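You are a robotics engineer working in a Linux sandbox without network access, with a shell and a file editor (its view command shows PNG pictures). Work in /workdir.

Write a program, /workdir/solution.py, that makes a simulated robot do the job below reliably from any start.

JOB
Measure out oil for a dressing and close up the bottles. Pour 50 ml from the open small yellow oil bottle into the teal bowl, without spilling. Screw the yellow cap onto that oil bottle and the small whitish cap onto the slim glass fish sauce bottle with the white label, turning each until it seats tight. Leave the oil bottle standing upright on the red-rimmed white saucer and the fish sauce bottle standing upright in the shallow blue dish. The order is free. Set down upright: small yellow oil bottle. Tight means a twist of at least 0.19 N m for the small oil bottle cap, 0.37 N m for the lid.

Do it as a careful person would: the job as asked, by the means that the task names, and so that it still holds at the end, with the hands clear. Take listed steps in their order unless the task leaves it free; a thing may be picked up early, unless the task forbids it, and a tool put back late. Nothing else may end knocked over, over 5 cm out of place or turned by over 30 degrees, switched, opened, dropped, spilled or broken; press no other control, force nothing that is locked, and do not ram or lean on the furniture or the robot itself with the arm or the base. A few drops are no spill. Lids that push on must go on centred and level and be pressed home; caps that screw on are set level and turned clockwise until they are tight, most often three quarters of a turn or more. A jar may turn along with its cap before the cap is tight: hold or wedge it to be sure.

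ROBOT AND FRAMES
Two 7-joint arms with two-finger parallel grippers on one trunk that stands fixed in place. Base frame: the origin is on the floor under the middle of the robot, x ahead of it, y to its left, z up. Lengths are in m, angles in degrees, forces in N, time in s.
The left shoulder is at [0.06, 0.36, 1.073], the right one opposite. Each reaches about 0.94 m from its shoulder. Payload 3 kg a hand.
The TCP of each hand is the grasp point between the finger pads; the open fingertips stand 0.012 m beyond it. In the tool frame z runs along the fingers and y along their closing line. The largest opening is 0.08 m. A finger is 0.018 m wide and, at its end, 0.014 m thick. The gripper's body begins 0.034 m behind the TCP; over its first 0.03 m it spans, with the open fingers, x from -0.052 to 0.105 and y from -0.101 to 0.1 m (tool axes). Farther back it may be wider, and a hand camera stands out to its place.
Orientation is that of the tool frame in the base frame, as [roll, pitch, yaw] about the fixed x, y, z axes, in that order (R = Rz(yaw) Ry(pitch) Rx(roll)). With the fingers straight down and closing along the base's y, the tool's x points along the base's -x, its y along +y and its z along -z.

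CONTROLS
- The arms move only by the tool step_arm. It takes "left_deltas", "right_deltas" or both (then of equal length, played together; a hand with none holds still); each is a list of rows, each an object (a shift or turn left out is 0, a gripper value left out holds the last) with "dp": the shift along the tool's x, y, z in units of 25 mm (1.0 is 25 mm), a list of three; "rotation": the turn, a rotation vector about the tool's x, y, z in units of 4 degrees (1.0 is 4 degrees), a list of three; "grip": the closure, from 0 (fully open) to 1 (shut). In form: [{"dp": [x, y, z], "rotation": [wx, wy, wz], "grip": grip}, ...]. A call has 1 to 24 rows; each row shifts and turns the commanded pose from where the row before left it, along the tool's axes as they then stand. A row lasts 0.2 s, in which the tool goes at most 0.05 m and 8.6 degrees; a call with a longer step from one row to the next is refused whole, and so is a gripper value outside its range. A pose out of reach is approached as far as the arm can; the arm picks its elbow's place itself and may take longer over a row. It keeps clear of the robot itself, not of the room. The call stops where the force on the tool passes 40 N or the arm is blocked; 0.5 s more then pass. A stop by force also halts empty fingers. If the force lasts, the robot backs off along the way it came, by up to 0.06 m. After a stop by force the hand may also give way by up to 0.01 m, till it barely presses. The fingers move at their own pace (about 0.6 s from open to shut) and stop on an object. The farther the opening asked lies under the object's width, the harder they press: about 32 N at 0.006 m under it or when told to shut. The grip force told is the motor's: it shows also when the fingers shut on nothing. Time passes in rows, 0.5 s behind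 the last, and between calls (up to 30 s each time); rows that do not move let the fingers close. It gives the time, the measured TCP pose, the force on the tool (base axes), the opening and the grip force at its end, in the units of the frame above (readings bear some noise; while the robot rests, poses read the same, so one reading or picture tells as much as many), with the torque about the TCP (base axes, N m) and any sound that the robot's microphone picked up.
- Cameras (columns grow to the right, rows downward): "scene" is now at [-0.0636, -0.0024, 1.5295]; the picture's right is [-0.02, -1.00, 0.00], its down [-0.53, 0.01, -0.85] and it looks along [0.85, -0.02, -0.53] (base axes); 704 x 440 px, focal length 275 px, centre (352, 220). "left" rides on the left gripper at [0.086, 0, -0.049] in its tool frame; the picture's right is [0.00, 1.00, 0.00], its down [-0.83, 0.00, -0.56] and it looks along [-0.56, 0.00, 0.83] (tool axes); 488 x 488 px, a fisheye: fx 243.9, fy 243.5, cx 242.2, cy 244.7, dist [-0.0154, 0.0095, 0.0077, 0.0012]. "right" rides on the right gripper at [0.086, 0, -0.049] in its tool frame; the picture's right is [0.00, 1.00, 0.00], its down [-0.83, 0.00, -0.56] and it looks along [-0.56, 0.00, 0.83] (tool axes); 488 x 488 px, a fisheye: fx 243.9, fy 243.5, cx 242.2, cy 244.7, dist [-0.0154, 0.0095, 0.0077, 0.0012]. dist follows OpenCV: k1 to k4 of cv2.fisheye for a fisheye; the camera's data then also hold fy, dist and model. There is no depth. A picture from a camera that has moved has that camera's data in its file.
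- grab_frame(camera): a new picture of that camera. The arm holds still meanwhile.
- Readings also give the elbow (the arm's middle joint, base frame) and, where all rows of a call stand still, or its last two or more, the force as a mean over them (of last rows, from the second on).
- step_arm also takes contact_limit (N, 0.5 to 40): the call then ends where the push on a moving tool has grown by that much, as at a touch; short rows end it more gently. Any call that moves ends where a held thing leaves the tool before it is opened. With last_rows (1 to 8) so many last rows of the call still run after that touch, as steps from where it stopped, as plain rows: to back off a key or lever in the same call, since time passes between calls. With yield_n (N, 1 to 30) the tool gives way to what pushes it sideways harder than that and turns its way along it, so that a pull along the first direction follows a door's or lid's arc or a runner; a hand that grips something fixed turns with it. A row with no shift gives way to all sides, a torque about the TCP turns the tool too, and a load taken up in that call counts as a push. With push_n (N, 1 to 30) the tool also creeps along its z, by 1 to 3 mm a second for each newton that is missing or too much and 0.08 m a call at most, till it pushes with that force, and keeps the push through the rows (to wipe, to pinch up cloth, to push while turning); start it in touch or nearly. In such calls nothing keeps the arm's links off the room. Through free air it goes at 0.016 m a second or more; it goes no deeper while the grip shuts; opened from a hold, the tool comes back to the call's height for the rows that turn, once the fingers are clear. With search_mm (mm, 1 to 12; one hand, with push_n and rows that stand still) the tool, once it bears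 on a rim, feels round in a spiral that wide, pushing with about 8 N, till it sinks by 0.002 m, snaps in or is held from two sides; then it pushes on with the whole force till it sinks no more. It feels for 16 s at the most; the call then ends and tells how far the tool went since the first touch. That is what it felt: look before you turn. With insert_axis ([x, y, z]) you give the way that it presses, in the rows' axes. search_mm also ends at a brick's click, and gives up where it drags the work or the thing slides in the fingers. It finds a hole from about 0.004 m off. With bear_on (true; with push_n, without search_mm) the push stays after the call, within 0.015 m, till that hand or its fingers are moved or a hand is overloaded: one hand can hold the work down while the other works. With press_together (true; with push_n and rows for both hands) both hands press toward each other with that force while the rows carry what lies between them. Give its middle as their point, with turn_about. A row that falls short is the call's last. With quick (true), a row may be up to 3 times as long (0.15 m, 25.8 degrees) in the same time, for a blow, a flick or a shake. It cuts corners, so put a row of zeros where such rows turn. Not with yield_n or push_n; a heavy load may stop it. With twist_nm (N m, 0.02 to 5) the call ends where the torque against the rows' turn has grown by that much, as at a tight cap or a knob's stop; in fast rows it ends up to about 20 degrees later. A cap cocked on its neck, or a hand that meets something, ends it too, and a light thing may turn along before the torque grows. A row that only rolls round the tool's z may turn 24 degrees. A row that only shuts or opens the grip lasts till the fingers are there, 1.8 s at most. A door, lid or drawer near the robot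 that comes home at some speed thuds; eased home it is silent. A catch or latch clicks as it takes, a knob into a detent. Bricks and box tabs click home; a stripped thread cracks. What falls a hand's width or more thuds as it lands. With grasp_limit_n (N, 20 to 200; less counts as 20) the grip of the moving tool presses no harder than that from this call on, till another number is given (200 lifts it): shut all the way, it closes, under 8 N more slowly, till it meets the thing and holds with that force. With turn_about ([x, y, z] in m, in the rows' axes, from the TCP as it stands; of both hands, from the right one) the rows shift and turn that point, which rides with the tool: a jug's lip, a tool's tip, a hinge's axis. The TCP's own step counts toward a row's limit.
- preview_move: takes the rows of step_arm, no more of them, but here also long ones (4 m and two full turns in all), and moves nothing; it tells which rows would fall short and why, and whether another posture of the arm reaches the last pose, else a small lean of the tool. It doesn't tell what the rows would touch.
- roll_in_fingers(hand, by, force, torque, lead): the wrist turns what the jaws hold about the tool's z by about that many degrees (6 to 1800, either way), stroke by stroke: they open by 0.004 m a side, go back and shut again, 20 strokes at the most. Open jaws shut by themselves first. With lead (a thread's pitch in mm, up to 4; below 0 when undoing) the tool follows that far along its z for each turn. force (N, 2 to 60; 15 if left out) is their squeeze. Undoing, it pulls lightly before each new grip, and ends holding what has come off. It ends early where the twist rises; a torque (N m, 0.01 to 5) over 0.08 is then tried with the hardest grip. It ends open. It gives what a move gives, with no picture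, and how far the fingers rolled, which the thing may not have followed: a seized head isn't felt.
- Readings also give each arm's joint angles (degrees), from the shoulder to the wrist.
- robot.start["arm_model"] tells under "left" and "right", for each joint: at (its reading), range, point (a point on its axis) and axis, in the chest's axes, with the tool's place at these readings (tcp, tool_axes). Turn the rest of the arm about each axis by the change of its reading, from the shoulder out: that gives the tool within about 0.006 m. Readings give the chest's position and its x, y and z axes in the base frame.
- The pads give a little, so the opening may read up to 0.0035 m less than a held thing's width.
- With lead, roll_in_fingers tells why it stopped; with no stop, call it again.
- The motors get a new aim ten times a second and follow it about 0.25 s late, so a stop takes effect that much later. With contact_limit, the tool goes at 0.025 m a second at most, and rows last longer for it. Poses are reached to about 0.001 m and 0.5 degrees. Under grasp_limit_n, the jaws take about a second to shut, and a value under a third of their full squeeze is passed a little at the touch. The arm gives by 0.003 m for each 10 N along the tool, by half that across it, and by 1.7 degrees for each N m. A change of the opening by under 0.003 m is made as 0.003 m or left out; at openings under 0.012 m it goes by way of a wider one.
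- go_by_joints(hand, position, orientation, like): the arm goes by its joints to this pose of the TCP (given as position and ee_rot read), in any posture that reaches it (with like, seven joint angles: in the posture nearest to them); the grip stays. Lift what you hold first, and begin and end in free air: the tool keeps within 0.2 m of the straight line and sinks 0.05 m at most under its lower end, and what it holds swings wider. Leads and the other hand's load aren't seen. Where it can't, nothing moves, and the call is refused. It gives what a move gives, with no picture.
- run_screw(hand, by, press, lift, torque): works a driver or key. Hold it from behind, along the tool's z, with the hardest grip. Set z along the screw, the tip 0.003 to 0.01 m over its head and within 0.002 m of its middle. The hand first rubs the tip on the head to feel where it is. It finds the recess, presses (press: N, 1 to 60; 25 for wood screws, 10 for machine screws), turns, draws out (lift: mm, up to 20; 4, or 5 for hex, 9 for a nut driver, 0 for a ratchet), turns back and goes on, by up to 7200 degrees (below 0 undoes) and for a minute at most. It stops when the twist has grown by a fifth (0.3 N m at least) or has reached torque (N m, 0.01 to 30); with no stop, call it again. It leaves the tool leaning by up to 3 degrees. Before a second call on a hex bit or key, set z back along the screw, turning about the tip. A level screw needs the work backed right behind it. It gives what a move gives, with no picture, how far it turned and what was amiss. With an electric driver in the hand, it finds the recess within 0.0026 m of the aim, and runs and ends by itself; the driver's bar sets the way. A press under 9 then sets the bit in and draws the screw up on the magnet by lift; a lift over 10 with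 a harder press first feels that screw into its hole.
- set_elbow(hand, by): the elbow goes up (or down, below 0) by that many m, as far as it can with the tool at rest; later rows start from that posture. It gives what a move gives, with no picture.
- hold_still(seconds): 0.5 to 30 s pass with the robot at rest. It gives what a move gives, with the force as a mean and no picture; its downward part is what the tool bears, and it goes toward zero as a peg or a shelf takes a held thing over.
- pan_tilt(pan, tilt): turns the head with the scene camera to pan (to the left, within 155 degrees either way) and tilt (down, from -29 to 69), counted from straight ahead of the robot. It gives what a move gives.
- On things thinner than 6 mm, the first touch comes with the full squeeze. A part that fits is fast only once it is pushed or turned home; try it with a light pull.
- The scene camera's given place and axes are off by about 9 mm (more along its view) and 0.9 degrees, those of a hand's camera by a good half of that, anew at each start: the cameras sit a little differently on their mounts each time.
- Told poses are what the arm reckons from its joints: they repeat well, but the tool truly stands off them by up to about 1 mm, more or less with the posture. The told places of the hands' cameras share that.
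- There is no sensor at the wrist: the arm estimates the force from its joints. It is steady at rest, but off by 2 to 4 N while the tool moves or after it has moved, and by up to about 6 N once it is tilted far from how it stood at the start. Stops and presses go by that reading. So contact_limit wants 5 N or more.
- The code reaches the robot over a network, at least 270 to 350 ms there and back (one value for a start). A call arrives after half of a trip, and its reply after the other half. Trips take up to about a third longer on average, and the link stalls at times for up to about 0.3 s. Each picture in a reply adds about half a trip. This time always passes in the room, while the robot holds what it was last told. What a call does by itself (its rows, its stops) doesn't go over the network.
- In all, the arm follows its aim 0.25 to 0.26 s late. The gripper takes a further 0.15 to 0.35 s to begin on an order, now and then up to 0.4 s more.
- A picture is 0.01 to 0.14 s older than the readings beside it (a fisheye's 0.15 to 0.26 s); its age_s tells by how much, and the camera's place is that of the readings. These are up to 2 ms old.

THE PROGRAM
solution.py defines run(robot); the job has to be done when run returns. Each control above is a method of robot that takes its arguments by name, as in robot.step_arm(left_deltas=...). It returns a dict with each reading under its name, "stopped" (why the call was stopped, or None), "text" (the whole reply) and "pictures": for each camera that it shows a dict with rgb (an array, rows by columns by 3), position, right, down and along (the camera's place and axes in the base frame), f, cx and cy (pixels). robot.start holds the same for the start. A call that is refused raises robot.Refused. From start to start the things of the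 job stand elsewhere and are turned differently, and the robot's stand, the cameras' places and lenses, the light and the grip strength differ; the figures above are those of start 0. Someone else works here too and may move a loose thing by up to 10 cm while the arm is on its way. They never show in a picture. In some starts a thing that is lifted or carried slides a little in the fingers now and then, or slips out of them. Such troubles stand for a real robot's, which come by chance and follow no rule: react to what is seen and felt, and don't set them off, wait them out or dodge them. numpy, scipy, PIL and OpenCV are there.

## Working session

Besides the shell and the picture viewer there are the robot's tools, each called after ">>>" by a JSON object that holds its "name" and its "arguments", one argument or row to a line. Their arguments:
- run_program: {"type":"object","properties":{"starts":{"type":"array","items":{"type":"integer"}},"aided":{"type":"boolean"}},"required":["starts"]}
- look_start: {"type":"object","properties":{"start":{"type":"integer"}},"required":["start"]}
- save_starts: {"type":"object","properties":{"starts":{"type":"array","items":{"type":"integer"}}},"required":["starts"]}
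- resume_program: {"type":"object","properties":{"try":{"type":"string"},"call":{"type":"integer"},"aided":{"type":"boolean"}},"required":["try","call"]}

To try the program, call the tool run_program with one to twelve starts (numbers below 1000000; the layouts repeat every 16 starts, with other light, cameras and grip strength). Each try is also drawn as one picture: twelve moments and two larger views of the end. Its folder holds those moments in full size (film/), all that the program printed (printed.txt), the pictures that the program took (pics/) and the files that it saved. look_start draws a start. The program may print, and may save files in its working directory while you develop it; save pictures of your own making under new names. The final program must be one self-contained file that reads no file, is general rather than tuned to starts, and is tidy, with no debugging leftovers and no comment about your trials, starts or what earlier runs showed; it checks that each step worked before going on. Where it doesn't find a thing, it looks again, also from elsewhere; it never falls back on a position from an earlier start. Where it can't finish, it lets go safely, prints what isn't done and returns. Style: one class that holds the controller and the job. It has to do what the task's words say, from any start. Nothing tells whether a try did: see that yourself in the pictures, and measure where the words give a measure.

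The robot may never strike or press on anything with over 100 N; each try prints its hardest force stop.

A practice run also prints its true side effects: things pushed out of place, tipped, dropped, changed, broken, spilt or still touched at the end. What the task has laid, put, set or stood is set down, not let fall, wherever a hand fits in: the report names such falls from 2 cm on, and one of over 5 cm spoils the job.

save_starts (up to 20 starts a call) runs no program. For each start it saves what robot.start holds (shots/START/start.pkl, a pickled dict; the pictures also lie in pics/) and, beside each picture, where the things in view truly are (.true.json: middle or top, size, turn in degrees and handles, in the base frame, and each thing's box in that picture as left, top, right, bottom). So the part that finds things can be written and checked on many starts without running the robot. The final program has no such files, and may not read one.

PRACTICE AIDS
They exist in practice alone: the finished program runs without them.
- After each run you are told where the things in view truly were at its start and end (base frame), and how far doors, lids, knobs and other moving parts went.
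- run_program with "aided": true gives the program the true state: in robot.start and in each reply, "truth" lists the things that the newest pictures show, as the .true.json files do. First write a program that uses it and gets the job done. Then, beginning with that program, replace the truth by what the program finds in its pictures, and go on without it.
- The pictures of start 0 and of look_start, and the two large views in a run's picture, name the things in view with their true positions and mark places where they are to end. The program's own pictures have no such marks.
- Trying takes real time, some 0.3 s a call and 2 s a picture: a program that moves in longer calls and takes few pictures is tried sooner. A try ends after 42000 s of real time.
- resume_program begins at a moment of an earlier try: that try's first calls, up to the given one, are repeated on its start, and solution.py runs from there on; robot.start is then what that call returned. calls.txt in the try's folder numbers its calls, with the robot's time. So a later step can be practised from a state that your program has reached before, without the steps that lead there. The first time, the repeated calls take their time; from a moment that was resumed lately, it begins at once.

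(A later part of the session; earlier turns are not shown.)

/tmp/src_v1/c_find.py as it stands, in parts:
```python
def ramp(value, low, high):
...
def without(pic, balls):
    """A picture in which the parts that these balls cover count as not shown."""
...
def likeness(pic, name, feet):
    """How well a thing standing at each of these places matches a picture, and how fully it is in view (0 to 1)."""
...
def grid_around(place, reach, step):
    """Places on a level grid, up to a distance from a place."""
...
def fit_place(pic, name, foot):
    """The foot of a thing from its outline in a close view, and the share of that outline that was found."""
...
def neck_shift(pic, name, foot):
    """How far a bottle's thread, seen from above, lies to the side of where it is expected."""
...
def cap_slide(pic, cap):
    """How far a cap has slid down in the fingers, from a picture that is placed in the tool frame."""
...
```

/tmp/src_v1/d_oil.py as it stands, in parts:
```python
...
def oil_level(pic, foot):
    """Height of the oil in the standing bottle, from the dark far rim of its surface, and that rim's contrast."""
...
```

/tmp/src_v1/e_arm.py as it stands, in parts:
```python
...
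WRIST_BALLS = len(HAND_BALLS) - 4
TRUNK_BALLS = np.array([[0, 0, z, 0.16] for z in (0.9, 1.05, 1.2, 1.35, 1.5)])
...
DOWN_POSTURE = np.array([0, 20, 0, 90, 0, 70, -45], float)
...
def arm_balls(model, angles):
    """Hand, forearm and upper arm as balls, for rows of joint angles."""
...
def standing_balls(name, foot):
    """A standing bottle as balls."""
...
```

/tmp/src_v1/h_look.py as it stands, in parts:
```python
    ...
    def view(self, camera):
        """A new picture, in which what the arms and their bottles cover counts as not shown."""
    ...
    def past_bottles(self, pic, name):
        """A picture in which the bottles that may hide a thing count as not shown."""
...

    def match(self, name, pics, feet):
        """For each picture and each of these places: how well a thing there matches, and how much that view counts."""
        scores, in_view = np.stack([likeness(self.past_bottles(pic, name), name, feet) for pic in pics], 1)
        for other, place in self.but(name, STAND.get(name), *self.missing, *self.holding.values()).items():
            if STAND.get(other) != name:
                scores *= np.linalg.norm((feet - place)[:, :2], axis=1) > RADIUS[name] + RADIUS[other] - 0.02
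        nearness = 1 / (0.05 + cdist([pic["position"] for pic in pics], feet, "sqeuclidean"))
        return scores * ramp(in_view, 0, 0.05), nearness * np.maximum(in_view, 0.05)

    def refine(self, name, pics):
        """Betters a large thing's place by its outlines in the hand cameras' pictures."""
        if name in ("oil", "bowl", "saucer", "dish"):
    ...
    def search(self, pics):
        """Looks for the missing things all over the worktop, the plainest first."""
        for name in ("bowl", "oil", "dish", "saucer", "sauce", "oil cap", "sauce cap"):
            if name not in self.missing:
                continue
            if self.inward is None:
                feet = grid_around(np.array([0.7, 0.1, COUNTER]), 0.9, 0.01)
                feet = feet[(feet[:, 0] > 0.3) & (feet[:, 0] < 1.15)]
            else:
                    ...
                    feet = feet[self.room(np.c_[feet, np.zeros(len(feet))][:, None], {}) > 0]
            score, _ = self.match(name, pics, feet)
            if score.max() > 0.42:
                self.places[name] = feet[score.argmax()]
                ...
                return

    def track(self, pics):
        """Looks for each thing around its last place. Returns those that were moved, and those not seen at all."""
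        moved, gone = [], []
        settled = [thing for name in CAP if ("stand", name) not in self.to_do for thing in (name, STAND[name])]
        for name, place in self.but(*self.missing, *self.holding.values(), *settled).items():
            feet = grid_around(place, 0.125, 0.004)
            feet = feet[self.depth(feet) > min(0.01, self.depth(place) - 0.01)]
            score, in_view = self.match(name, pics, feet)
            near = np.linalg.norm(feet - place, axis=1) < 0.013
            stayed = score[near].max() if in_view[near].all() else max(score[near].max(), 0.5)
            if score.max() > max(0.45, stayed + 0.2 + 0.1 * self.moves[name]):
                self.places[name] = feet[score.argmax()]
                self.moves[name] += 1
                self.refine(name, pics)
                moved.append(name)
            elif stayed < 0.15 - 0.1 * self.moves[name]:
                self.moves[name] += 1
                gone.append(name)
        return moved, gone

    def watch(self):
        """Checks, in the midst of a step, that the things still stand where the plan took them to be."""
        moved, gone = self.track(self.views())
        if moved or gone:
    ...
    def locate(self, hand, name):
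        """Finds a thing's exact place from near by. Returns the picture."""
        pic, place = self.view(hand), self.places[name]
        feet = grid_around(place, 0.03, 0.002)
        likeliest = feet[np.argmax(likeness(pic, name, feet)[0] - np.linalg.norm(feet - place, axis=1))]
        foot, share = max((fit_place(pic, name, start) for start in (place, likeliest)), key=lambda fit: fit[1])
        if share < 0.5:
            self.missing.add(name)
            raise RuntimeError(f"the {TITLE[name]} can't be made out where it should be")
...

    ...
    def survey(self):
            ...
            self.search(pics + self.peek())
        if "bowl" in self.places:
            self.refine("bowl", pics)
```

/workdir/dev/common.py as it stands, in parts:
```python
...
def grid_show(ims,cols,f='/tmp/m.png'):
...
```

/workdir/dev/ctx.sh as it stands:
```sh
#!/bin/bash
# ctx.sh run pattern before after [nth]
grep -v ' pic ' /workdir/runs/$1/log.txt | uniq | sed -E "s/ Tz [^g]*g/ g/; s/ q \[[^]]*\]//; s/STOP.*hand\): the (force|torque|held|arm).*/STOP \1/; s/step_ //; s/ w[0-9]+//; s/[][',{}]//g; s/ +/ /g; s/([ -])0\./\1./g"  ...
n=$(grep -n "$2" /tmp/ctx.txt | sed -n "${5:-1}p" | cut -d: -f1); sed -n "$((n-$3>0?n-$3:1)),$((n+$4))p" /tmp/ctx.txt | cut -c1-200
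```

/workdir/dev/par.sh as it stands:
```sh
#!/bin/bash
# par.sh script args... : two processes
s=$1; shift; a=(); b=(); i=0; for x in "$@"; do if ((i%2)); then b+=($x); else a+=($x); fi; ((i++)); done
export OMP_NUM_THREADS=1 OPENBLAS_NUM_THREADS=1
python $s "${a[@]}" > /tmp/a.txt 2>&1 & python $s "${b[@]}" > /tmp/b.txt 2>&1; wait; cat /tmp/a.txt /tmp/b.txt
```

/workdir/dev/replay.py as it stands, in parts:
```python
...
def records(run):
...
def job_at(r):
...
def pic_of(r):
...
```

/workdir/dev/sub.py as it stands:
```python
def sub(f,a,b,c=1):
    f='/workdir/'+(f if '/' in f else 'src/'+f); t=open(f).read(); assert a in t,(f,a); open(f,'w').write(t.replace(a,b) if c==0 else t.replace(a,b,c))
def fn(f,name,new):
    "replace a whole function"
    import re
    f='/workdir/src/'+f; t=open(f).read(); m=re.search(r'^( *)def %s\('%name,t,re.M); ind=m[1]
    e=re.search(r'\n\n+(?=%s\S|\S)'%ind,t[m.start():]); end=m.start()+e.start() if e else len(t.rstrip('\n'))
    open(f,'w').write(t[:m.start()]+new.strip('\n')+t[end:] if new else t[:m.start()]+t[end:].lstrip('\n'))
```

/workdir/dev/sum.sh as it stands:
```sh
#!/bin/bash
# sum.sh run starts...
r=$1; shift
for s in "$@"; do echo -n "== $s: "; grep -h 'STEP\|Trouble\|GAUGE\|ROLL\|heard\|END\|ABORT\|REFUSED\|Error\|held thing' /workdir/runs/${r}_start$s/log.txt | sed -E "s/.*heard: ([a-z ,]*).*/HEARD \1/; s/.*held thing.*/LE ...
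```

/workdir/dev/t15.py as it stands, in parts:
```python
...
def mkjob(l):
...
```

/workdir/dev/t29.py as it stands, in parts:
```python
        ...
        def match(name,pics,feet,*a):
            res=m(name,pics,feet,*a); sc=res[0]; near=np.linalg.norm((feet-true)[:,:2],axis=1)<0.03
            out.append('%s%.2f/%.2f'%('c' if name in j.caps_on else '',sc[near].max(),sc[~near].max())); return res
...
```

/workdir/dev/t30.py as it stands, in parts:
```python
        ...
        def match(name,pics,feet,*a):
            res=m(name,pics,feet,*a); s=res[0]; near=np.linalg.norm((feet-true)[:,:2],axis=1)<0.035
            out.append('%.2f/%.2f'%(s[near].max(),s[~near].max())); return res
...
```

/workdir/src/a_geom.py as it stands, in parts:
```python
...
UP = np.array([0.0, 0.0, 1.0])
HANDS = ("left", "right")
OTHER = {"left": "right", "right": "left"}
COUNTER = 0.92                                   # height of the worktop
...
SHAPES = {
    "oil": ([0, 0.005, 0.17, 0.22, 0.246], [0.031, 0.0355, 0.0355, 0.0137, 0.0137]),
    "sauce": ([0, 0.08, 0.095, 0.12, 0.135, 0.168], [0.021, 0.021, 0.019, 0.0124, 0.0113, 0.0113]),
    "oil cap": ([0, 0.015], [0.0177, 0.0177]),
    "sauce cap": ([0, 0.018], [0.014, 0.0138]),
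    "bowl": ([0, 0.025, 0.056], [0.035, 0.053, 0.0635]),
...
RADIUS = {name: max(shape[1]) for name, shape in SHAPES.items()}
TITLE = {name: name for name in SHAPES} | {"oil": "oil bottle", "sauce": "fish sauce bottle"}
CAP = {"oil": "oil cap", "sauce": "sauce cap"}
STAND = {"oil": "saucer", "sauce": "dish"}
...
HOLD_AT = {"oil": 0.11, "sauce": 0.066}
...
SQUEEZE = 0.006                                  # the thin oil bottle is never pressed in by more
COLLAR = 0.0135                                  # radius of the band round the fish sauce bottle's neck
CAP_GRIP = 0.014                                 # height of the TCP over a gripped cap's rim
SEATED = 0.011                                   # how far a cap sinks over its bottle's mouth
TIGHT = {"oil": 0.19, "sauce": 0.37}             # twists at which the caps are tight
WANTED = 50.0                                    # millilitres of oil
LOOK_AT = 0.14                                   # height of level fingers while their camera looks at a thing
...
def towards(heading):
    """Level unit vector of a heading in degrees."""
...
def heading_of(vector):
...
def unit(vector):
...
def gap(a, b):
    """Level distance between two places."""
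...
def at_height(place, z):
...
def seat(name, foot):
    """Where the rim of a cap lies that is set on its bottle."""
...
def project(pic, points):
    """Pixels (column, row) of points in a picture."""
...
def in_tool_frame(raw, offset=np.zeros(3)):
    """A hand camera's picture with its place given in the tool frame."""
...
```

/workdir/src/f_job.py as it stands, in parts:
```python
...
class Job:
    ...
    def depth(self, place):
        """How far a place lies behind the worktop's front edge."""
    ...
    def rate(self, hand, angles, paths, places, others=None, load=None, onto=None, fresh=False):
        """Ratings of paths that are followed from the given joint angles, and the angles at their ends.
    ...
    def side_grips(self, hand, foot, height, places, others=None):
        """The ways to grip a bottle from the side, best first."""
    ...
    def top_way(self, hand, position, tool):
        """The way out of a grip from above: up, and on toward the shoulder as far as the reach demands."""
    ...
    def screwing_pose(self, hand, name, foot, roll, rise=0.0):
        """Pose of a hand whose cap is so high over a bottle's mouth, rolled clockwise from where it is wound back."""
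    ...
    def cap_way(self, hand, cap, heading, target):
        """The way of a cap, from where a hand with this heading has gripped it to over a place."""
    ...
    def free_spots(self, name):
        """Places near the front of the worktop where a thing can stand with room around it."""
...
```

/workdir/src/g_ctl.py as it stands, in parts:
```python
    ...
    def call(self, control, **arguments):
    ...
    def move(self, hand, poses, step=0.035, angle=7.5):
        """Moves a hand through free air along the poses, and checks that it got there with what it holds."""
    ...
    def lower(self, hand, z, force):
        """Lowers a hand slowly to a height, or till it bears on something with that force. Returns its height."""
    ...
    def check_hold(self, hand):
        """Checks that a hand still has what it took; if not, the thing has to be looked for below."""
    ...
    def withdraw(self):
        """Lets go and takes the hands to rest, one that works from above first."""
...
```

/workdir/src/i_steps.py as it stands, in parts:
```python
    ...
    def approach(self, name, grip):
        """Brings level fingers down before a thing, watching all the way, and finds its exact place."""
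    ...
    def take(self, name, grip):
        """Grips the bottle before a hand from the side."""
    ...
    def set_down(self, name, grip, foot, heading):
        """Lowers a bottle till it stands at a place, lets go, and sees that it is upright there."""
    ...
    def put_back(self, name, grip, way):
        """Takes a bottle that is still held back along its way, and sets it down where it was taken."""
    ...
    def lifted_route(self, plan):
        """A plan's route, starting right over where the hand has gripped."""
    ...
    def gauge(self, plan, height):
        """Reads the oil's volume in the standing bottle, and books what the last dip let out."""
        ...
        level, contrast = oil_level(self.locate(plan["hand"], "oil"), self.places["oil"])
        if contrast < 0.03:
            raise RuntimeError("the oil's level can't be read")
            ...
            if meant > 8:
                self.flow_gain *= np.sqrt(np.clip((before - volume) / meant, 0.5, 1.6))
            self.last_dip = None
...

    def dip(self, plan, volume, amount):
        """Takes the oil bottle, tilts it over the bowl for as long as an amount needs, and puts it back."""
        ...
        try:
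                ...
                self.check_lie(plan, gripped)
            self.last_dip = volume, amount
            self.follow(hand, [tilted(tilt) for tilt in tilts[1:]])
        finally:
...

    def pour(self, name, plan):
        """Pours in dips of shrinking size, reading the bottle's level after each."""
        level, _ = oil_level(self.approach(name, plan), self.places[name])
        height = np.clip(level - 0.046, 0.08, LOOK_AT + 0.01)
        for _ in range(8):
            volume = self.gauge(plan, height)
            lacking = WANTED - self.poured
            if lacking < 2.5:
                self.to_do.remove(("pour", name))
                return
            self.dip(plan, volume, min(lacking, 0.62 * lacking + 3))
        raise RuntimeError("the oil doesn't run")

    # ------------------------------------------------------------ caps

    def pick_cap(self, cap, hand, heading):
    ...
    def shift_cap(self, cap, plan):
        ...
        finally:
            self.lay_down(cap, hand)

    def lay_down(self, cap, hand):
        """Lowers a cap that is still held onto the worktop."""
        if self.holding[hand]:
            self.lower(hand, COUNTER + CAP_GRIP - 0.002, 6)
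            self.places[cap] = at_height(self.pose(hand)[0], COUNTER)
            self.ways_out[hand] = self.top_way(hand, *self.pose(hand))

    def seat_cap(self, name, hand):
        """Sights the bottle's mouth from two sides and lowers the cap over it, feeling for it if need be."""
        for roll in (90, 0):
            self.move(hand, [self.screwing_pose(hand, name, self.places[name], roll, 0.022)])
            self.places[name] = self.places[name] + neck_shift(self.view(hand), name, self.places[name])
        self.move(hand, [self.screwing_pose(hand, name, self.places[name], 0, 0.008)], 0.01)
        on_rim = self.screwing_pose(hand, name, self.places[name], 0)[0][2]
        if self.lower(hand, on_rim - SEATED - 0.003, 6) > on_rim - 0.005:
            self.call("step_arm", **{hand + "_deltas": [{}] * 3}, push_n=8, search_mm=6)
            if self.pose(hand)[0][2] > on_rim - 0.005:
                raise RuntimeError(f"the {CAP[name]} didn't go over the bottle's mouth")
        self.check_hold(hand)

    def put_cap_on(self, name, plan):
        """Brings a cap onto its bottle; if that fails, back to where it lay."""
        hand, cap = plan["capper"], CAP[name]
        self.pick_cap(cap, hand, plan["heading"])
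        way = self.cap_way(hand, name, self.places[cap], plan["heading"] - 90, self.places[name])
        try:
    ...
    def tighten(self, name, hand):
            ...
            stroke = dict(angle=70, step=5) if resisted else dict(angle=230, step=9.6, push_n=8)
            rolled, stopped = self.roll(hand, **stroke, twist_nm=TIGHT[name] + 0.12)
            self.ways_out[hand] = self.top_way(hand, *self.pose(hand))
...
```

```bash
cd /workdir/dev && cat > x.py <<'E'
from sub import *
fn('h_look.py','match','''
    def match(self, name, pics, feet):
        """How well a thing matches each picture at each of these places, how much that counts, and which places are in plain view."""
        scores, in_view = np.stack([likeness(self.past_bottles(pic, name), name, feet) for pic in pics], 1)
        for other, place in self.but(name, STAND.get(name), *self.missing, *self.holding.values()).items():
            if STAND.get(other) != name:
                scores *= np.linalg.norm((feet - place)[:, :2], axis=1) > RADIUS[name] + RADIUS[other] - 0.02
        distances = cdist([pic["position"] for pic in pics], feet)
        weights = np.maximum(in_view, 0.05) / (0.05 + distances ** 2)
        return scores * ramp(in_view, 0, 0.05), weights / weights.sum(0), np.any((in_view > 0.9) & (distances < 0.85), 0)
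''')
sub('h_look.py','''            score, _ = self.match(name, pics, feet)
''','''            scores, weights, _ = self.match(name, pics, feet)
            score = np.sum(scores * weights, 0)
            if name in self.places:
                score += 0.1 * (np.linalg.norm(feet - self.places[name], axis=1) < 0.13)
''')
fn('h_look.py','track','''
    def track(self, pics):
        """Looks for each thing around its last place. Returns those that were moved, and those not seen at all."""
        moved, gone = [], []
        settled = [thing for name in CAP if ("stand", name) not in self.to_do for thing in (name, STAND[name])]
        for name, place in self.but(*self.missing, *self.holding.values(), *settled).items():
            feet = grid_around(place, 0.125, 0.004)
            feet = np.vstack([place, feet[self.depth(feet) > min(0.01, self.depth(place) - 0.01)]])
            scores, weights, plain = self.match(name, pics, feet)
            score = np.sum(scores * weights, 0)
            sights = np.array([[place - pic["position"]] for pic in pics])
            in_line = np.linalg.norm(np.cross(feet - place, unit(sights)), axis=2) < 0.006 + 0.018 * np.linalg.norm(sights, axis=2)
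            stayed = max(scores.max(1, where=in_line, initial=-1) @ weights[:, 0], -1 if plain[0] else 0.5)
            if score.max() > max(0.45, stayed + 0.2 + 0.1 * self.moves[name]):
                self.places[name] = feet[score.argmax()]
                self.moves[name] += 1
                self.refine(name, pics)
                moved.append(name)
            elif stayed < 0.15 - 0.1 * self.moves[name]:
                self.moves[name] += 1
                gone.append(name)
        return moved, gone
''')
sub('h_look.py','''        pic, place = self.view(hand), self.places[name]
''','''        pic, place = self.past_bottles(self.view(hand), name), self.places[name]
''')
sub('h_look.py','''        if share < 0.5:
''','''        if share < (0.45 if name == "oil" else 0.33):
''')
E
python x.py
cat > t34.py <<'E'
from replay import *
# replay all track calls of a run: false alarms, and detection of pretended moves
def groups(run):
    R=records(run); G=[]; 
    for r in R:
        if 'views' in r['stack']:
            if r['camera']=='scene': G.append([])
            G[-1].append(r)
    return G
if __name__=='__main__':
  rng=np.random.default_rng(0)
  for run in sys.argv[1:]:
    fa=[]; det={}
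    for gi,g in enumerate(groups('013_start'+run)[:45]):
        pics=[pic_of(r) for r in g]; j=job_at(g[-1]); j.moves=Counter(); before=dict(j.places); m,go=j.track(pics)
        fa+=['%d:%s@%.0f'%(gi,k,1000*gap(before[k],j.places[k])) for k in m]+['%d:%s gone'%(gi,k) for k in go]
        if gi%2: continue
        j=job_at(g[-1]); settled=[t for n in CAP if ('stand',n) not in j.to_do for t in (n,STAND[n])]
        for k in j.but(*j.missing,*j.holding.values(),*settled):
            j=job_at(g[-1]); j.moves=Counter(); true=j.places[k]; j.places[k]=true+rng.uniform(.04,.1)*towards(rng.uniform(0,360))
            b=j.but
            def but(*n):
                if sys._getframe(1).f_code.co_name=='track': return {k:j.places[k]}
                return b(*n)
            j.but=but; m,go=j.track(pics)
            det.setdefault(k,[]).append(('M' if gap(j.places[k],true)<.022 else 'x') if m else 'g' if go else '.')
    print(run,'FA',fa,*['%s %s'%(k,''.join(v)) for k,v in det.items()],sep='\n   ',flush=True)
E
time ./par.sh t34.py 0 3 4 6
```

```text
0
   FA
   []
   bowl MMMMMMM.MMMMMMMM.MMMMMM
   oil MMMMMMMMMMMM
   dish MMMMMMMMMMM..MMMMMMMMM.
   saucer .....M...MMM.MM....
   sauce MMMMMMMMMMM..MMMMMMMM
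   oil cap MMMMMMMMMMMMM
   sauce cap MMMMM.MMMM.M.MMMMMM.MMM
4
   FA
   []
   bowl MMM.MMMMMMMMM.MMMMMMMMM
   oil xx..xMMMxx.MMMMMMMM
   dish MMMMMMMMMMMMM.MMMMMM...
   saucer ..........M...MMMMMM...
   sauce MMMMMMMMMMMMMMMMMM
   oil cap MM..MMMMMMMM..MMMMMMMMM
   sauce cap .MM.MMMMMMMMMM
3
   FA
   []
   bowl MMM..MM.MMMMMMMM..MMMMM
   oil MMMMMMMMMMMM
   dish MMMMMMMMMM...MMMMMM....
   saucer MM...M...MMM.MM....
   sauce MMMMMMMMMM...MMMMMMMM
   oil cap MM...MMMgMMMM
   sauce cap MMMMMMMMMM...MMMMMMMMMM
6
   FA
   ['24:oil cap@13', '27:oil cap@12', '30:oil cap@13']
   bowl MMMMMMMMMMMM....MMMMM.M
   oil MMMMMMMMMMMMMMMMMM
   dish MMMMMMM..
   saucer ...MMMMMMMMMMMMMM...MMM
   sauce MMMMMMM
   oil cap M.gMMMMMMMMMMMMMMMMMMMM
   sauce cap MMM
real	0m40.580s
user	1m17.220s
sys	0m0.770s
```

```bash
cd /workdir/dev && python - <<'E'
from sub import *
sub('h_look.py','0.006 + 0.018 * np','0.009 + 0.015 * np')
E
./par.sh t34.py 0 1 2 3 4 5 6 7 8 9 12 14 | tr -d '\n' | sed -E 's/([0-9]+)   FA/\n\1 FA/g' | sed -E 's/\].*/]/'; echo; sed -i 's/res=m(name,pics,feet,\*a); sc=res\[0\]/res=m(name,pics,feet,*a); sc=(res[0]*res[1]).sum(0)/' t29.py;  sed -i 's/res=m(name,pics,feet,\*a); s=res\[0\]/res=m(name,pics,feet,*a); s=(res[0]*res[1]).sum(0)/' t30.py; ./par.sh t29.py 013_start{0,1,2,3,4,6,7,8,9,12,14}
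```

```text
0 FA   []
2 FA   []
4 FA   []
6 FA   ['24:oil cap@13', '27:oil cap@12', '30:oil cap@13']
8 FA   []
12 FA   []
1 FA   []
3 FA   []
5 FA   []
7 FA   []
9 FA   []
14 FA   []
013_start0 .95/.52 1.04/.37 1.03/.39 .94/.37 .89/.67 c.91/.35 c.91/.34
013_start2 .82/.35 .83/.37 c.79/.36 c.74/.32 c.73/.53 c.71/.56 c.74/.28 c.77/.31 c.78/.32
013_start4 .67/.48 .85/.43 .87/.39 c.83/.42 c.66/.44 c.79/.64 c.71/.61 c.74/.65 c.71/.58
013_start7 1.03/.37 1.00/.41 1.00/.38 1.01/.39 .80/.36 .87/.32 c.90/.34 c.88/.37 c.92/.35
013_start9 .94/.38 .94/.38 .93/.40 c.87/.38
013_start14 .49/.48 .61/.39 .73/.46 .95/.46 c.98/.48 c1.01/.42 c.96/.46 c.98/.42 c.96/.45
013_start1 .78/.36 c.71/.33 c.71/.35 c.69/.32 c.76/.34 c.78/.35
013_start3 .98/.27 .99/.33 1.05/.26 .89/.23 .90/.25 c.85/.24 c.84/.26 c.88/.24
013_start6 c.95/.34
013_start8 1.02/.37 1.02/.41 1.00/.43 1.00/.36 1.01/.38 c1.04/.36
013_start12 .91/.40 .69/.44 .67/.42 1.00/.37 1.05/.40 c.99/.36 c.96/.35 c.98/.39 c.99/.38
```

```bash
cd /workdir/dev && ./par.sh t30.py 013_start{0,1,2,3,4,5,6,7,8,9,12,14} 012_start{11,13,15,17,19,21,24,26,30}; grep -h 'STEP' ../runs/013_start6/log.txt | cut -c1-420
```

```text
013 0 .97/.32 .98/.25 1.00/.24 | .81/.27 .82/.25 .84/.25 |
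013 2 .94/.29 .93/.25 .92/.23 | .78/.24 .76/.26 .74/.28 |
013 4 .77/.45 .76/.35 .77/.29 | .73/.39 .73/.32 .73/.27 |
013 6 .98/.27 .98/.25 .97/.23 | .71/.22 .74/.22 .77/.28 |
013 8 1.04/.29 1.03/.24 1.03/.28 | .79/.26 .81/.25 .84/.28 |
013 12 .87/.33 .89/.32 .91/.31 | .86/.36 .86/.35 .86/.34 |
012 11 .96/.25 .96/.24 .96/.22 | .74/.22 .71/.21 .69/.29 |
012 15 .98/.29 .99/.25 1.01/.26 | .67/.31 .70/.27 .75/.28 |
012 19 .97/.22 1.00/.22 1.05/.24 | .86/.24 .87/.22 .88/.24 |
012 24 .99/.36 .99/.23 .99/.26 | .88/.35 .88/.29 .90/.28 |
012 30 .84/.22 .87/.20 .91/.22 | .92/.27 .93/.25 .93/.29 |
013 1 .83/.27 .84/.25 .84/.34 | .88/.27 .88/.25 .88/.25 |
013 3 1.03/.28 1.05/.27 1.07/.27 | .92/.28 .91/.26 .91/.25 |
013 5 .82/.27 .79/.23 .75/.22 | .78/.30 .79/.25 .81/.29 |
013 7 .90/.26 .91/.22 .93/.21 | .80/.26 .82/.22 .85/.27 |
013 9 .95/.29 .96/.20 .97/.22 | .84/.30 .86/.25 .88/.28 |
013 14 .67/.23 .71/.22 .76/.21 | .90/.32 .91/.28 .91/.27 |
012 13 .73/.32 .75/.21 .77/.19 | .55/.28 .56/.28 .57/.27 |
012 17 .66/.41 .68/.36 .71/.37 | .84/.30 .86/.28 .89/.30 |
012 21 .75/.25 .75/.24 .74/.24 | .77/.23 .78/.22 .80/.27 |
012 26 .83/.33 .87/.33 .93/.32 | .52/.24 .43/.23 .33/.25 |
STEP cap sauce () t8 w40 plan 1s {'rating': 0.93, 'capper': 'right', 'cost': 0.0, 'heading': -51.6, 'hand': 'left', 'height': 0.07} bowl[ 0.4 -1.7] oil[10.  -0.9] dish[-1.5 -3.9] saucer[ 1.6 -2.1] sauce[ 1.4 -0.3] oil cap[0.6884 0.1837] sauce cap[-4.7  0.8]
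STEP carry sauce ('dish',) t120 w590 plan 1s {'rating': 1.6, 'hand': 'right', 'heading': 68.4, 'height': 0.13, 'end': 48.4, 'cost': 0.05} bowl[ 0.3 -0.7] oil[10.  -0.9] dish[-1.5 -3.9] saucer[ 1.6 -2.1] sauce[ 0.3 -0.6] oil cap[ 1.4 -2.3]
STEP pour oil () t195 w889 plan 1s {'rating': 1.06, 'hand': 'right', 'heading': 8.4, 'height': 0.1, 'facing': -31.6, 'direction': -66.6, 'cost': 0.17} bowl[ 0.2 -0.2] oil[10.  -0.9] dish[1.5 3.8] saucer[ 1.6 -2.1] sauce[1.5 1. ] oil cap[ 1.4 -2.3]
STEP carry oil () t337 w2230 plan 1s {'rating': 1.26, 'hand': 'left', 'heading': -41.6, 'height': 0.1, 'end': -61.6, 'cost': 0.05} bowl[0.3 0. ] oil[-1.  -1.4] dish[1.5 3.8] saucer[ 1.6 -2.1] sauce[1.5 1. ] oil cap[ 1.4 -2.3]
STEP cap oil () t388 w2450 plan 0s {'rating': 1.52, 'capper': 'left', 'cost': 0.0, 'heading': 68.4, 'hand': 'right', 'height': 0.11} bowl[0.6 0.5] oil[0.4 1.8] dish[1.5 3.8] saucer[ 1.6 -2.1] sauce[1.5 1. ] oil cap[ 1.4 -2.3]
STEP carry oil ('saucer',) t493 w2956 plan 0s {'rating': 1.1, 'hand': 'left', 'heading': -61.6, 'height': 0.1, 'end': -31.6, 'cost': 0.07} bowl[0.7 1. ] oil[1.7 0.4] dish[1.5 3.8] saucer[ 1.6 -2.1] sauce[1.5 1. ]
```

```bash
cd /workdir/dev && cat > x.py <<'E'
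from t34 import *
g=groups('013_start6')[24]; pics=[pic_of(r) for r in g]; j=job_at(g[-1]); p=j.places['oil cap']; j.track(pics); q=j.places['oil cap']
print(j.match('oil cap',pics,np.array([p,q])))
ims=[]
for pic in pics:
    c=project(pic,p).round().astype(int); im=(pic['rgb']*(0.6+0.4*j.past_bottles(pic,'oil cap')['shown'][...,None])).astype(np.uint8); im=cv2.resize(im[max(c[1]-30,0):c[1]+30,max(c[0]-30,0):c[0]+30],None,fx=5,fy=5); ims.append(im)
grid_show(ims,3)
E
python x.py
```

```text
(array([[-0.    , -0.    ],
       [ 0.    ,  0.8363]], dtype=float32), array([[0.288 , 0.0344],
       [0.712 , 0.9656]]), array([False, False]))
```

View /tmp/m.png

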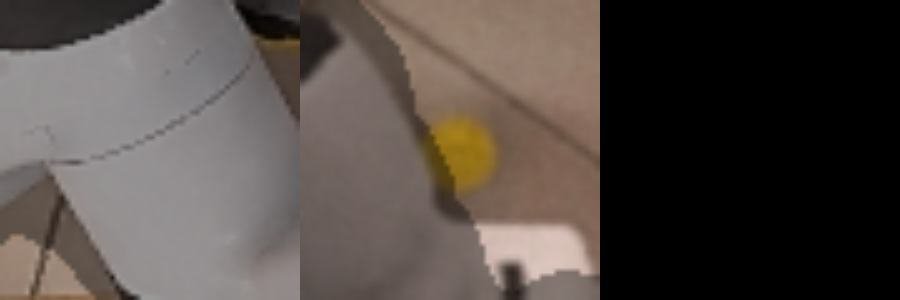

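```bash
cd /workdir/dev && cat > x.py <<'E'
from sub import *
sub('h_look.py','''            stayed = max(scores.max(1, where=in_line, initial=-1) @ weights[:, 0], -1 if plain[0] else 0.5)
''','''            stayed = max(scores.max(1, where=in_line, initial=-1) @ weights[:, 0],
                         score[np.linalg.norm(feet - place, axis=1) < 0.018].max(), -1 if plain[0] else 0.5)
''')
fn('i_steps.py','carry','''
    def carry(self, name, plan):
        """Carries a bottle to a free spot or onto its dish."""
        hand, target, onto = plan["hand"], plan["target"], plan["onto"]
        if onto:
            self.approach(onto, dict(plan, heading=plan["end"], high=plan["end_high"]))
            self.withdraw()
            target = self.places[onto] + 0.004 * UP
        self.approach(name, plan)
        self.take(name, plan)
        route = self.lifted_route(plan)
        try:
            for pose in route:
                self.move(hand, [pose], 0.02)
                self.watch()
        except RuntimeError:
            self.put_back(name, plan, route)
            raise
        if ("stand", name) not in self.to_do:
            self.to_do.append(("stand", name))
        self.set_down(name, plan, target, plan["end"])
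        self.move(hand, self.ways_out[hand][:2])
        pic = self.locate(hand, name)
        if onto:
            middle, share = fit_place(without(pic, standing_balls(name, target)), onto, self.places[onto])
            if share < 0.25 or gap(middle, self.places[name]) > SHAPES[onto][1][0] - SHAPES[name][1][0] + 0.002:
                raise RuntimeError(f"the {TITLE[name]} doesn't stand in the middle of the {onto}")
            self.to_do.remove(("stand", name))
''')
E
python x.py; ./ctx.sh 013_start4 "didn't go over" 22 12; ./ctx.sh 013_start0 "ROLL" 12 16
```

```text
 SEARCH | bowl .87/0.42 5.7 1.3 | oil .73/0.45 4.3 1.3 | dish .91/0.46 6.4 -.8
3 go_by l t4.9 .4513 .4421 1.34 F -2.6 .4 .7 g .0799 .2 
4 go_by r t7.8 .4585 -.3896 1.3398 F 1.4 -.2 1.2 g .0799 .0 
 SEARCH | saucer 1.10/0.14 -.5 -.5 | sauce .77/0.44 7. 2.1 | oil cap .94/0.02 4. 2.1 | sauce cap .72/0.36 -3.7 .7
STEP carry sauce () t8 plan 4s rating: 1.6 hand: left heading: -76.2 height: .13 end: -76.2 cost: .0 bowl5.7 2.2 oil4.3 1.3 dish 6.4 -.8 saucer-.5 -.5 sauce7. 2.1 oil cap4. 2.1 sauce cap-3.7 .7
8 go_by l t19.5 .6108 -.14 1.3093 F -2.0 -1.7 -3.2 g .0799 .1 
 TRACK | bowl .88 | oil .76<0.85@23 | dish .92 | saucer .15<0.25@33 | sauce .79 | oil cap .85 | sauce cap .61 | ( saucer)
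Trouble: the saucer is no longer where it was.
12 l t22.4 .61 -.1387 1.3108 F -2.1 -1.4 -3.7 g .0799 .0 
13 go_by l t26.6 .4514 .4424 1.34 F -1.0 .4 -.8 g .0799 .0 
STEP carry sauce () t27 plan 4s rating: 1.6 hand: left heading: -76.2 height: .13 end: -76.2 cost: .0 bowl4.2 4.4 oil4.3 1.3 dish 6.4 -.8 saucer-.5 -.5 sauce7. 2.1 oil cap4. 2.1 sauce cap-3.7 .7
17 go_by l t36.6 .6107 -.1394 1.3103 F -3.7 -2.1 -.6 g .0799 .0 
 NECK oil -.9 -1.2 -.7 .3
163 l t221.2 .6444 .0338 1.2026 F -.1 .5 -1.4 g .0347 30.8 
 INHAND oil 12. . 2. 0 .0
 INHAND oil cap . . 7. 0 .3
 NECK oil .1 -.1 -.6 .2
165 l t223.0 .6443 .0344 1.1882 F -.2 -.7 .1 g .0347 32.6 
166 l t226.5 .6449 .0339 1.1714 F .7 .1 -1.2 g .0347 32.1 contact_limit: 6 STOP force
167 l t227.9 .6442 .0343 1.1712 F 1.0 -.2 -1.2 g .0466 .0 
168 l t229.0 .6442 .0342 1.1712 F 1.0 -.2 -1.1 g .0466 .2 
169 l t230.0 .6442 .0342 1.1694 F .4 -.3 -.7 g .0466 .0 
170 l t232.3 .6443 .0341 1.169 F .3 -.3 -.9 g .0347 31.1 grasp_limit_n: 200 
171 l t233.7 .6442 .0343 1.1689 F .5 .7 -.9 g .0347 31.7 push_n: 8 twist_nm: .31 STOP torque
 ROLL 12 z 1.1689 the amount asked; the commanded pose is now the measured one
172 l t235.1 .6441 .0341 1.1689 F .4 .8 -1.0 g .0468 .0 
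173 l t236.2 .6441 .0342 1.169 F -.6 .2 -1.1 g .0468 .1 
174 l t237.2 .6441 .0342 1.1691 F -1.3 .3 -1.7 g .0468 .0 
175 l t239.4 .6442 .0341 1.1692 F -.5 .2 -1.4 g .0349 31.6 grasp_limit_n: 200 
176 l t243.1 .6443 .0343 1.1686 F -1.4 1.0 -.7 g .0349 32.0 twist_nm: .31 
 ROLL 68 z 1.1686 
177 l t244.5 .6442 .0342 1.1685 F .4 .7 -1.6 g .047 .0 
178 l t246.1 .6442 .0333 1.1687 F -.6 .2 -.6 g .047 .0 
179 l t247.1 .6444 .0347 1.1684 F .1 .4 -.5 g .047 .1 
180 l t249.5 .6447 .0351 1.1695 F -.6 -1.9 -2.3 g .0344 32.3 grasp_limit_n: 200 
181 l t256.5 .6449 .0344 1.1677 F -.4 .4 .0 g .0344 31.9 push_n: 8 twist_nm: .31 STOP torque
 ROLL 165 z 1.1677 the amount asked; the commanded pose is now the measured one
182 l t257.9 .6448 .0344 1.1677 F .4 .7 -.7 g .0464 .1 
183 l t260.5 .6451 .0348 1.1675 F -1.1 -.7 -1.4 g .0464 .1 
184 l t261.5 .6446 .0336 1.1688 F -.3 .4 -1.2 g .0464 .0 
185 l t263.2 .6446 .0338 1.1688 F -.4 .6 -1.5 g .0349 31.9 grasp_limit_n: 200 
```

```bash
cd /workdir/dev && ./sum.sh 013 4 0 3 | cut -c1-220; ./ctx.sh 013_start4 "go over\|mouth" 14 3
```

```text
== 4:   carry sauce t8 r1.6 T:the saucer is no longer
 carry sauce t27 r1.6
 pour oil t82 r0.8 G0.0 G43.1 G50.8
 cap sauce t185 r1.36 R225 R28! R2!
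 carry sauce (dish,) t296 r1.6 T:the sauce cant be made out
 carry oil t397 r1.55
 cap oil t450 r1.43 T:the oil cap didnt go over the bottles mouth.
 cap oil t566 r1.48 LEFT-TOOL T:the oil cap slipped out of the left hand.
 cap oil t648 r1.54 R224 R33! R3!
 carry oil (saucer,) t753 r1.1
 carry sauce (dish,) t832 r1.6 END t904 w4956 
== 0:   pour oil t8 r1.36 G0.0 G33.5 G47.5
 carry oil t112 r1.43
 cap oil t164 r1.11 R12! R68 R165! R22!
 carry oil (saucer,) t283 r1.1
 carry sauce t360 r1.6 T:the sauce cant be made out
 cap sauce t438 r1.59 R223 R37! R2!
 carry sauce (dish,) t543 r1.6 T:the sauce cant be made out
 carry sauce (dish,) t614 r1.6 END t690 w3862 
== 3:   pour oil t8 r1.6 G0.0 G34.1 G51.7
 carry oil t117 r1.6
 cap oil t170 r1.6 R224 R33! R7!
 carry oil (saucer,) t285 r0.91
 carry sauce t367 r1.6
 cap sauce t424 r1.6 R222 R33! R3!
 carry sauce (dish,) t538 r1.59 T:the dish is no longer
 carry sauce (dish,) t583 r1.39 T:the dish is no longer
 carry sauce (dish,) t596 r1.6 END t679 w4950 
 NECK oil -.1 -.1 1.2 -.3
352 l t508.8 .6642 .069 1.202 F -3.0 1.8 -1.4 g .0343 32.7 
 INHAND oil 13. -1. 4. 0 .1
 INHAND oil cap -1. -. 10. 0 .4
 NECK oil -1.1 .8 .1 .6
354 l t510.6 .6648 .0693 1.1878 F -3.8 1.3 -.3 g .0343 32.3 
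355 l t513.5 .6641 .0694 1.1754 F -3.1 -.4 -1.5 g .0343 32.6 contact_limit: 6 STOP force
356 l t515.1 .6638 .0693 1.1753 F -3.2 .0 -.9 g .0343 32.5 contact_limit: 6 STOP force
357 l t532.5 .6648 .0664 1.1756 F -2.6 6.7 5.8 g .0343 32.7 push_n: 8 search_mm: 6 EXTRA the left tool went since the first touch: .0006 -.003 .0002
358 l t533.7 .6648 .063 1.1911 F -2.8 2.0 -2.6 g .0343 32.6 
359 l t534.7 .6644 .0667 1.1959 F -1.4 1.4 -3.0 g .0343 32.3 
360 l t540.4 .6639 .1665 1.2292 F -2.9 1.3 -1.2 g .0343 33.1 
361 l t544.2 .663 .2299 .9637 F -2.3 .4 2.1 g .0343 32.7 
362 l t548.2 .6634 .2304 .938 F -2.3 .3 -.3 g .0343 32.8 contact_limit: 6 STOP force
Trouble: the oil cap didnt go over the bottles mouth.
363 l t549.6 .6634 .2304 .938 F -2.0 .3 -.9 g .0451 .0 
364 l t552.5 .6625 .2301 1.2296 F -1.3 .6 .1 g .0451 .0 
365 go_by l t554.8 .4509 .4426 1.3399 F -.2 1.3 -.7 g .0451 .0 
```

```bash
cd /workdir/dev && cat > x.py <<'E'
from sub import *
fn('i_steps.py','seat_cap','''
    def seat_cap(self, name, hand):
        """Sights the bottle's mouth from two sides and lowers the cap over it, feeling for it if need be."""
        def rim_at(rise, pic):
            slide = cap_slide(in_tool_frame(pic, self.offsets[hand]), CAP[name])
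            return self.screwing_pose(hand, name, self.places[name], 0, rise + max(slide, 0))

        for roll in (90, 0):
            self.move(hand, [self.screwing_pose(hand, name, self.places[name], roll, 0.022)])
            pic = self.view(hand)
            self.places[name] = self.places[name] + neck_shift(pic, name, self.places[name])
        self.move(hand, [rim_at(0.008, pic)], 0.01)
        if self.lower(hand, rim_at(-SEATED - 0.003, pic)[0][2], 6) > rim_at(-0.005, pic)[0][2]:
            self.call("step_arm", **{hand + "_deltas": [{}] * 3}, push_n=8, search_mm=6)
            if self.pose(hand)[0][2] > rim_at(-0.005, self.view(hand))[0][2]:
                raise RuntimeError(f"the {CAP[name]} didn't go over the bottle's mouth")
        self.check_hold(hand)
''')
sub('i_steps.py','plan["capper"]','plan["hand"]',0)
sub('i_steps.py','self.cap_way(hand, name, self.places[cap], plan["heading"] - 90, self.places[name])','self.cap_way(hand, cap, plan["heading"] - 90, seat(name, self.places[name]))')
sub('i_steps.py','''                self.lower(hand, COUNTER + CAP_GRIP - 0.002, 6)
            raise''','''                self.lay_down(cap, hand)
            raise''')
sub('i_steps.py','twist_nm=TIGHT[name] + 0.12)','twist_nm=TIGHT[name] + (0.12 if turned < 450 else 0.03))')
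sub('i_steps.py','contrast < 0.03','contrast < 0.04')
sub('i_steps.py','self.flow_gain *= np.sqrt(np.clip((before - volume) / meant, 0.5, 1.6))','self.flow_gain = np.clip(self.flow_gain * np.sqrt(max(before - volume, 0) / meant), 0.7, 1.4)')
sub('i_steps.py','''            self.last_dip = volume, amount
''','''            self.last_dip, self.dips = (volume, amount), self.dips + 1
''')
fn('i_steps.py','pour','''
    def pour(self, name, plan):
        """Pours in dips of shrinking size, reading the bottle's level after each."""
        level, _ = oil_level(self.approach(name, plan), self.places[name])
        height = np.clip(level - 0.046, 0.09, LOOK_AT + 0.01)
        while True:
            volume = self.gauge(plan, height)
            lacking = WANTED - self.poured
            if lacking < 2.5:
                break
            if self.dips >= 6:
                raise RuntimeError("the oil doesn't run as it should")
            self.dip(plan, volume, min(lacking, 0.62 * lacking + 3))
        self.to_do.remove(("pour", name))
''')
fn('h_look.py','refine','''
    def note(self, name, place, pics):
        """Notes where a thing was found; a large thing's place is bettered by its outlines in the hand cameras' pictures."""
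        on_stand = STAND.get(name) in self.places and gap(place, self.places[STAND[name]]) < 0.04
        place = at_height(place, COUNTER + DISH_BOTTOM * on_stand)
        fits = [(*fit_place(pic, name, place), np.linalg.norm(place - pic["position"])) for pic in pics
                if "dist" in pic and RADIUS[name] > 0.03]
        fits = [(foot, distance ** -2) for foot, share, distance in fits if share > 0.6 and gap(foot, place) < 0.025]
        self.places[name] = np.average([place] + [foot for foot, _ in fits], 0, [2.0] + [weight for _, weight in fits])
        self.missing.discard(name)
''')
sub('h_look.py','''                self.places[name] = feet[score.argmax()]
                self.missing.discard(name)
                self.refine(name, pics)
''','''                self.note(name, feet[score.argmax()], pics)
''')
sub('h_look.py','''                self.places[name] = feet[score.argmax()]
                self.moves[name] += 1
                self.refine(name, pics)
''','''                self.note(name, feet[score.argmax()], pics)
                self.moves[name] += 1
''')
sub('h_look.py','''        if "bowl" in self.places:
            self.refine("bowl", pics)''','''        if "bowl" not in self.missing:
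            self.note("bowl", self.places["bowl"], pics)''')
sub('i_steps.py','self.places[onto] + 0.004 * UP','self.places[onto] + DISH_BOTTOM * UP')
sub('a_geom.py','''COLLAR = 0.0135 ''','''DISH_BOTTOM = 0.004                              # a bottle stands so much higher on the saucer or in the dish
COLLAR = 0.0135 ''')
E
python x.py; grep -n refine ../src/*; cat t33.py
```

```text
from t15 import *
for l in map(int,sys.argv[1:]):
  for name in CAP:
    j=mkjob(l); o='oil' if name=='sauce' else 'sauce'; al=np.cross(UP,j.inward); u0=j.places['oil cap']@al
    for k in (o,'oil cap','sauce cap'): del j.places[k]
    j.caps_on.add(name); res=[]
    for s in j.free_spots(name):
        if j.depth(s)>.12: continue
        j.places[name]=s; p=j.plan_capping(name,[s])
        if p['rating']>0: res.append('%.0f,%.0f:%s%.0f %.1f'%(100*j.depth(s),100*(s@al-u0),p['grip']['hand'][0],p['grip']['heading']-heading_of(j.inward),p['rating']))
    print(l,name,' | '.join(res))
```

```bash
cd /workdir/dev && time ./par.sh t15.py 13 11 10 15 && cat > x.py <<'E'
from t15 import *
for l in (13,11,10):
    j=mkjob(l); al=np.cross(UP,j.inward); u0=j.places['oil cap']@al
    print(l,'head %.0f'%heading_of(j.inward),{k:(round(100*j.depth(p)),round(100*(p@al-u0))) for k,p in (j.places|{h:j.arms[h]['point'][1] for h in HANDS}).items()})
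E
python x.py
```

```text
13 |pour l 1.23|MV o l 1.06|MV oc l .73|MV o l .73|cap o l .73|put o l 1.10|MV s l .03|cap s r .03|put s r 1.26 119s
10 |pour l .61|MV s l .79|MV o l .79|cap o l .79|MV s l .79|put o l .79|MV sc l .89|MV s l .89|cap s l .89|put s l 1.60 47s
11 |pour l .61|MV o l .61|cap o l .75|MV s l .45|MV o r .45|MV sc l .45|MV s l .55|cap s l .55|MV s l .99|MV o l .81|put s l 1.10|put o l .19 119s
15 |MV s r .80|cap s r .80|pour l .86|put s r 1.60|MV o l 1.10|cap o l 1.10|put o l 1.10 7s
13 head -3 {'oil': (21, -8), 'oil cap': (11, 0), 'bowl': (12, -21), 'saucer': (7, 28), 'sauce': (2, -35), 'sauce cap': (7, -33), 'dish': (20, -44), 'left': (-53, 20), 'right': (-50, -52)}
11 head 40 {'oil': (23, -2), 'oil cap': (11, 0), 'bowl': (21, -31), 'saucer': (37, 14), 'sauce': (5, -26), 'sauce cap': (7, -33), 'dish': (24, -49), 'left': (-27, 5), 'right': (-73, -50)}
10 head 39 {'oil': (23, -5), 'oil cap': (10, 0), 'bowl': (24, -25), 'saucer': (35, 24), 'sauce': (3, -27), 'sauce cap': (7, -33), 'dish': (9, -50), 'left': (-36, 6), 'right': (-82, -50)}
real	2m47.625s
user	4m53.473s
sys	0m0.504s
```

```bash
cd /workdir/dev && cat > x.py <<'E'
from t15 import *
j=mkjob(13); al=np.cross(UP,j.inward); u0=j.places['oil cap']@al
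uv=lambda p:(round(100*j.depth(p)),round(100*(p@al-u0)))
del j.places['oil cap']; j.places['oil']=j.places['saucer']+.004*UP
name='sauce'; places=j.but(name); spots=j.free_spots(name)
for hand in HANDS:
    paths = [j.top_way(hand, *j.screwing_pose(hand, name, spot, 90, -SEATED))[::-1] + [j.screwing_pose(hand, name, spot, roll, -SEATED) for roll in (45, 0, 60, 120, 180, 240)] for spot in spots]
    ratings, angles = j.rate(hand, DOWN_POSTURE, paths, places, TRUNK_BALLS, fresh=True)
    out=[]
    for r,s,a in zip(ratings,spots,angles):
        if r>0:
            arm=arm_balls(j.arms[hand], a[None])[0, WRIST_BALLS:]
            g=j.side_grips(OTHER[hand],s,HOLD_AT[name],places,arm)[:1]; g2=j.side_grips(OTHER[hand],s,HOLD_AT[name],{},arm)[:1]
            out.append('%s %.1f '%(uv(s),r)+' '.join('%.1f@%.0f'%(x[0]['rating'],x[0]['heading']-heading_of(j.inward)) if x else '-' for x in (g,g2)))
    print(hand,' | '.join(out))
E
python x.py
```

```text
left (5, -10) 1.6 0.7@10 1.6@100 | (5, -7) 1.6 0.7@10 1.6@80 | (5, -4) 1.6 0.8@20 1.6@80 | (5, -1) 1.6 0.8@20 1.6@80 | (5, 2) 1.6 0.6@20 1.6@80 | (5, 5) 1.6 0.4@30 1.6@80 | (5, 8) 1.6 0.9@70 1.6@80 | (5, 11) 1.6 1.0@70 1.6@80 | (5, 14) 0.6 0.9@70 1.6@100 | (8, -10) 1.6 0.5@-10 1.6@100 | (8, -7) 1.6 0.6@0 1.6@100 | (8, -4) 1.6 0.8@10 1.6@80 | (8, -1) 1.6 0.9@20 1.6@80 | (8, 2) 1.6 0.8@20 1.6@80 | (8, 5) 1.6 0.6@20 1.6@80 | (8, 8) 1.6 0.5@20 1.6@80 | (8, 11) 1.6 1.2@70 1.6@80 | (8, 14) 0.8 1.1@70 1.6@80 | (11, -10) 1.3 0.2@-30 1.6@100 | (11, -7) 1.3 0.5@-10 1.6@100 | (11, -4) 1.4 0.7@0 1.6@100 | (11, -1) 1.6 0.9@10 1.6@100 | (11, 2) 1.6 1.0@20 1.6@80 | (11, 5) 1.6 0.9@20 1.6@80 | (11, 8) 1.6 0.7@20 1.6@80 | (11, 11) 1.6 0.6@20 1.6@80 | (11, 14) 0.9 0.8@30 1.6@80 | (14, -10) 1.3 0.3@-40 1.6@100 | (14, -7) 1.3 0.5@-20 1.6@100 | (14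, -4) 1.3 0.6@-10 1.6@100 | (14, -1) 1.3 0.9@10 1.6@100 | (14, 2) 1.3 0.9@10 1.6@100 | (14, 5) 1.3 1.1@20 1.6@100 | (14, 8) 1.5 1.0@20 1.6@80 | (14, 11) 1.6 0.8@20 1.6@80 | (14, 14) 1.3 0.7@30 1.3@70 | (14, 17) 0.3 0.2@70 0.2@70 | (17, -7) 0.8 0.4@-30 1.6@80 | (17, -4) 1.2 0.7@-10 1.6@80 | (17, -1) 1.3 0.9@0 1.6@80 | (17, 2) 1.3 1.1@10 1.6@80 | (17, 5) 1.3 1.0@20 1.6@80 | (17, 8) 1.3 1.2@20 1.6@80 | (17, 11) 1.3 1.0@20 1.3@70 | (17, 14) 1.3 0.2@20 0.2@20 | (17, 17) 0.6 - - | (20, -1) 0.0 0.9@0 1.6@70 | (20, 2) 0.4 1.1@10 1.6@70 | (20, 5) 0.4 1.0@20 1.6@70 | (20, 8) 0.4 1.2@20 1.2@70 | (20, 11) 0.4 0.1@20 0.1@20 | (20, 14) 0.4 - - | (20, 17) 0.5 - - | (20, 20) 0.5 - - | (20, 23) 0.5 - - | (20, 26) 0.1 - -
right (5, -46) 1.6 0.1@-60 1.6@-90 | (5, -43) 1.6 0.2@-30 1.6@-100 | (5, -40) 1.6 0.3@-30 1.6@-100 | (5, -10) 1.3 1.6@-70 1.6@-100 | (5, -7) 1.3 1.6@-70 1.6@-100 | (5, -4) 1.3 1.6@-60 1.6@-100 | (5, -1) 0.9 1.4@-50 1.6@-100 | (8, -46) 1.6 0.2@-30 1.4@-80 | (8, -43) 1.6 0.4@-30 1.6@-90 | (8, -40) 1.6 0.4@-30 1.6@-100 | (8, -10) 1.3 1.6@-60 1.6@-100 | (8, -7) 1.3 1.6@-60 1.6@-100 | (8, -4) 0.8 1.6@-60 1.6@-100 | (11, -10) 1.3 1.2@-60 1.6@-100 | (11, -7) 0.7 1.6@-60 1.6@-100 | (14, -34) 1.6 - 1.6@-90 | (17, -31) 1.3 - 1.6@-70 | (20, -31) 0.4 - 1.6@-70
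```

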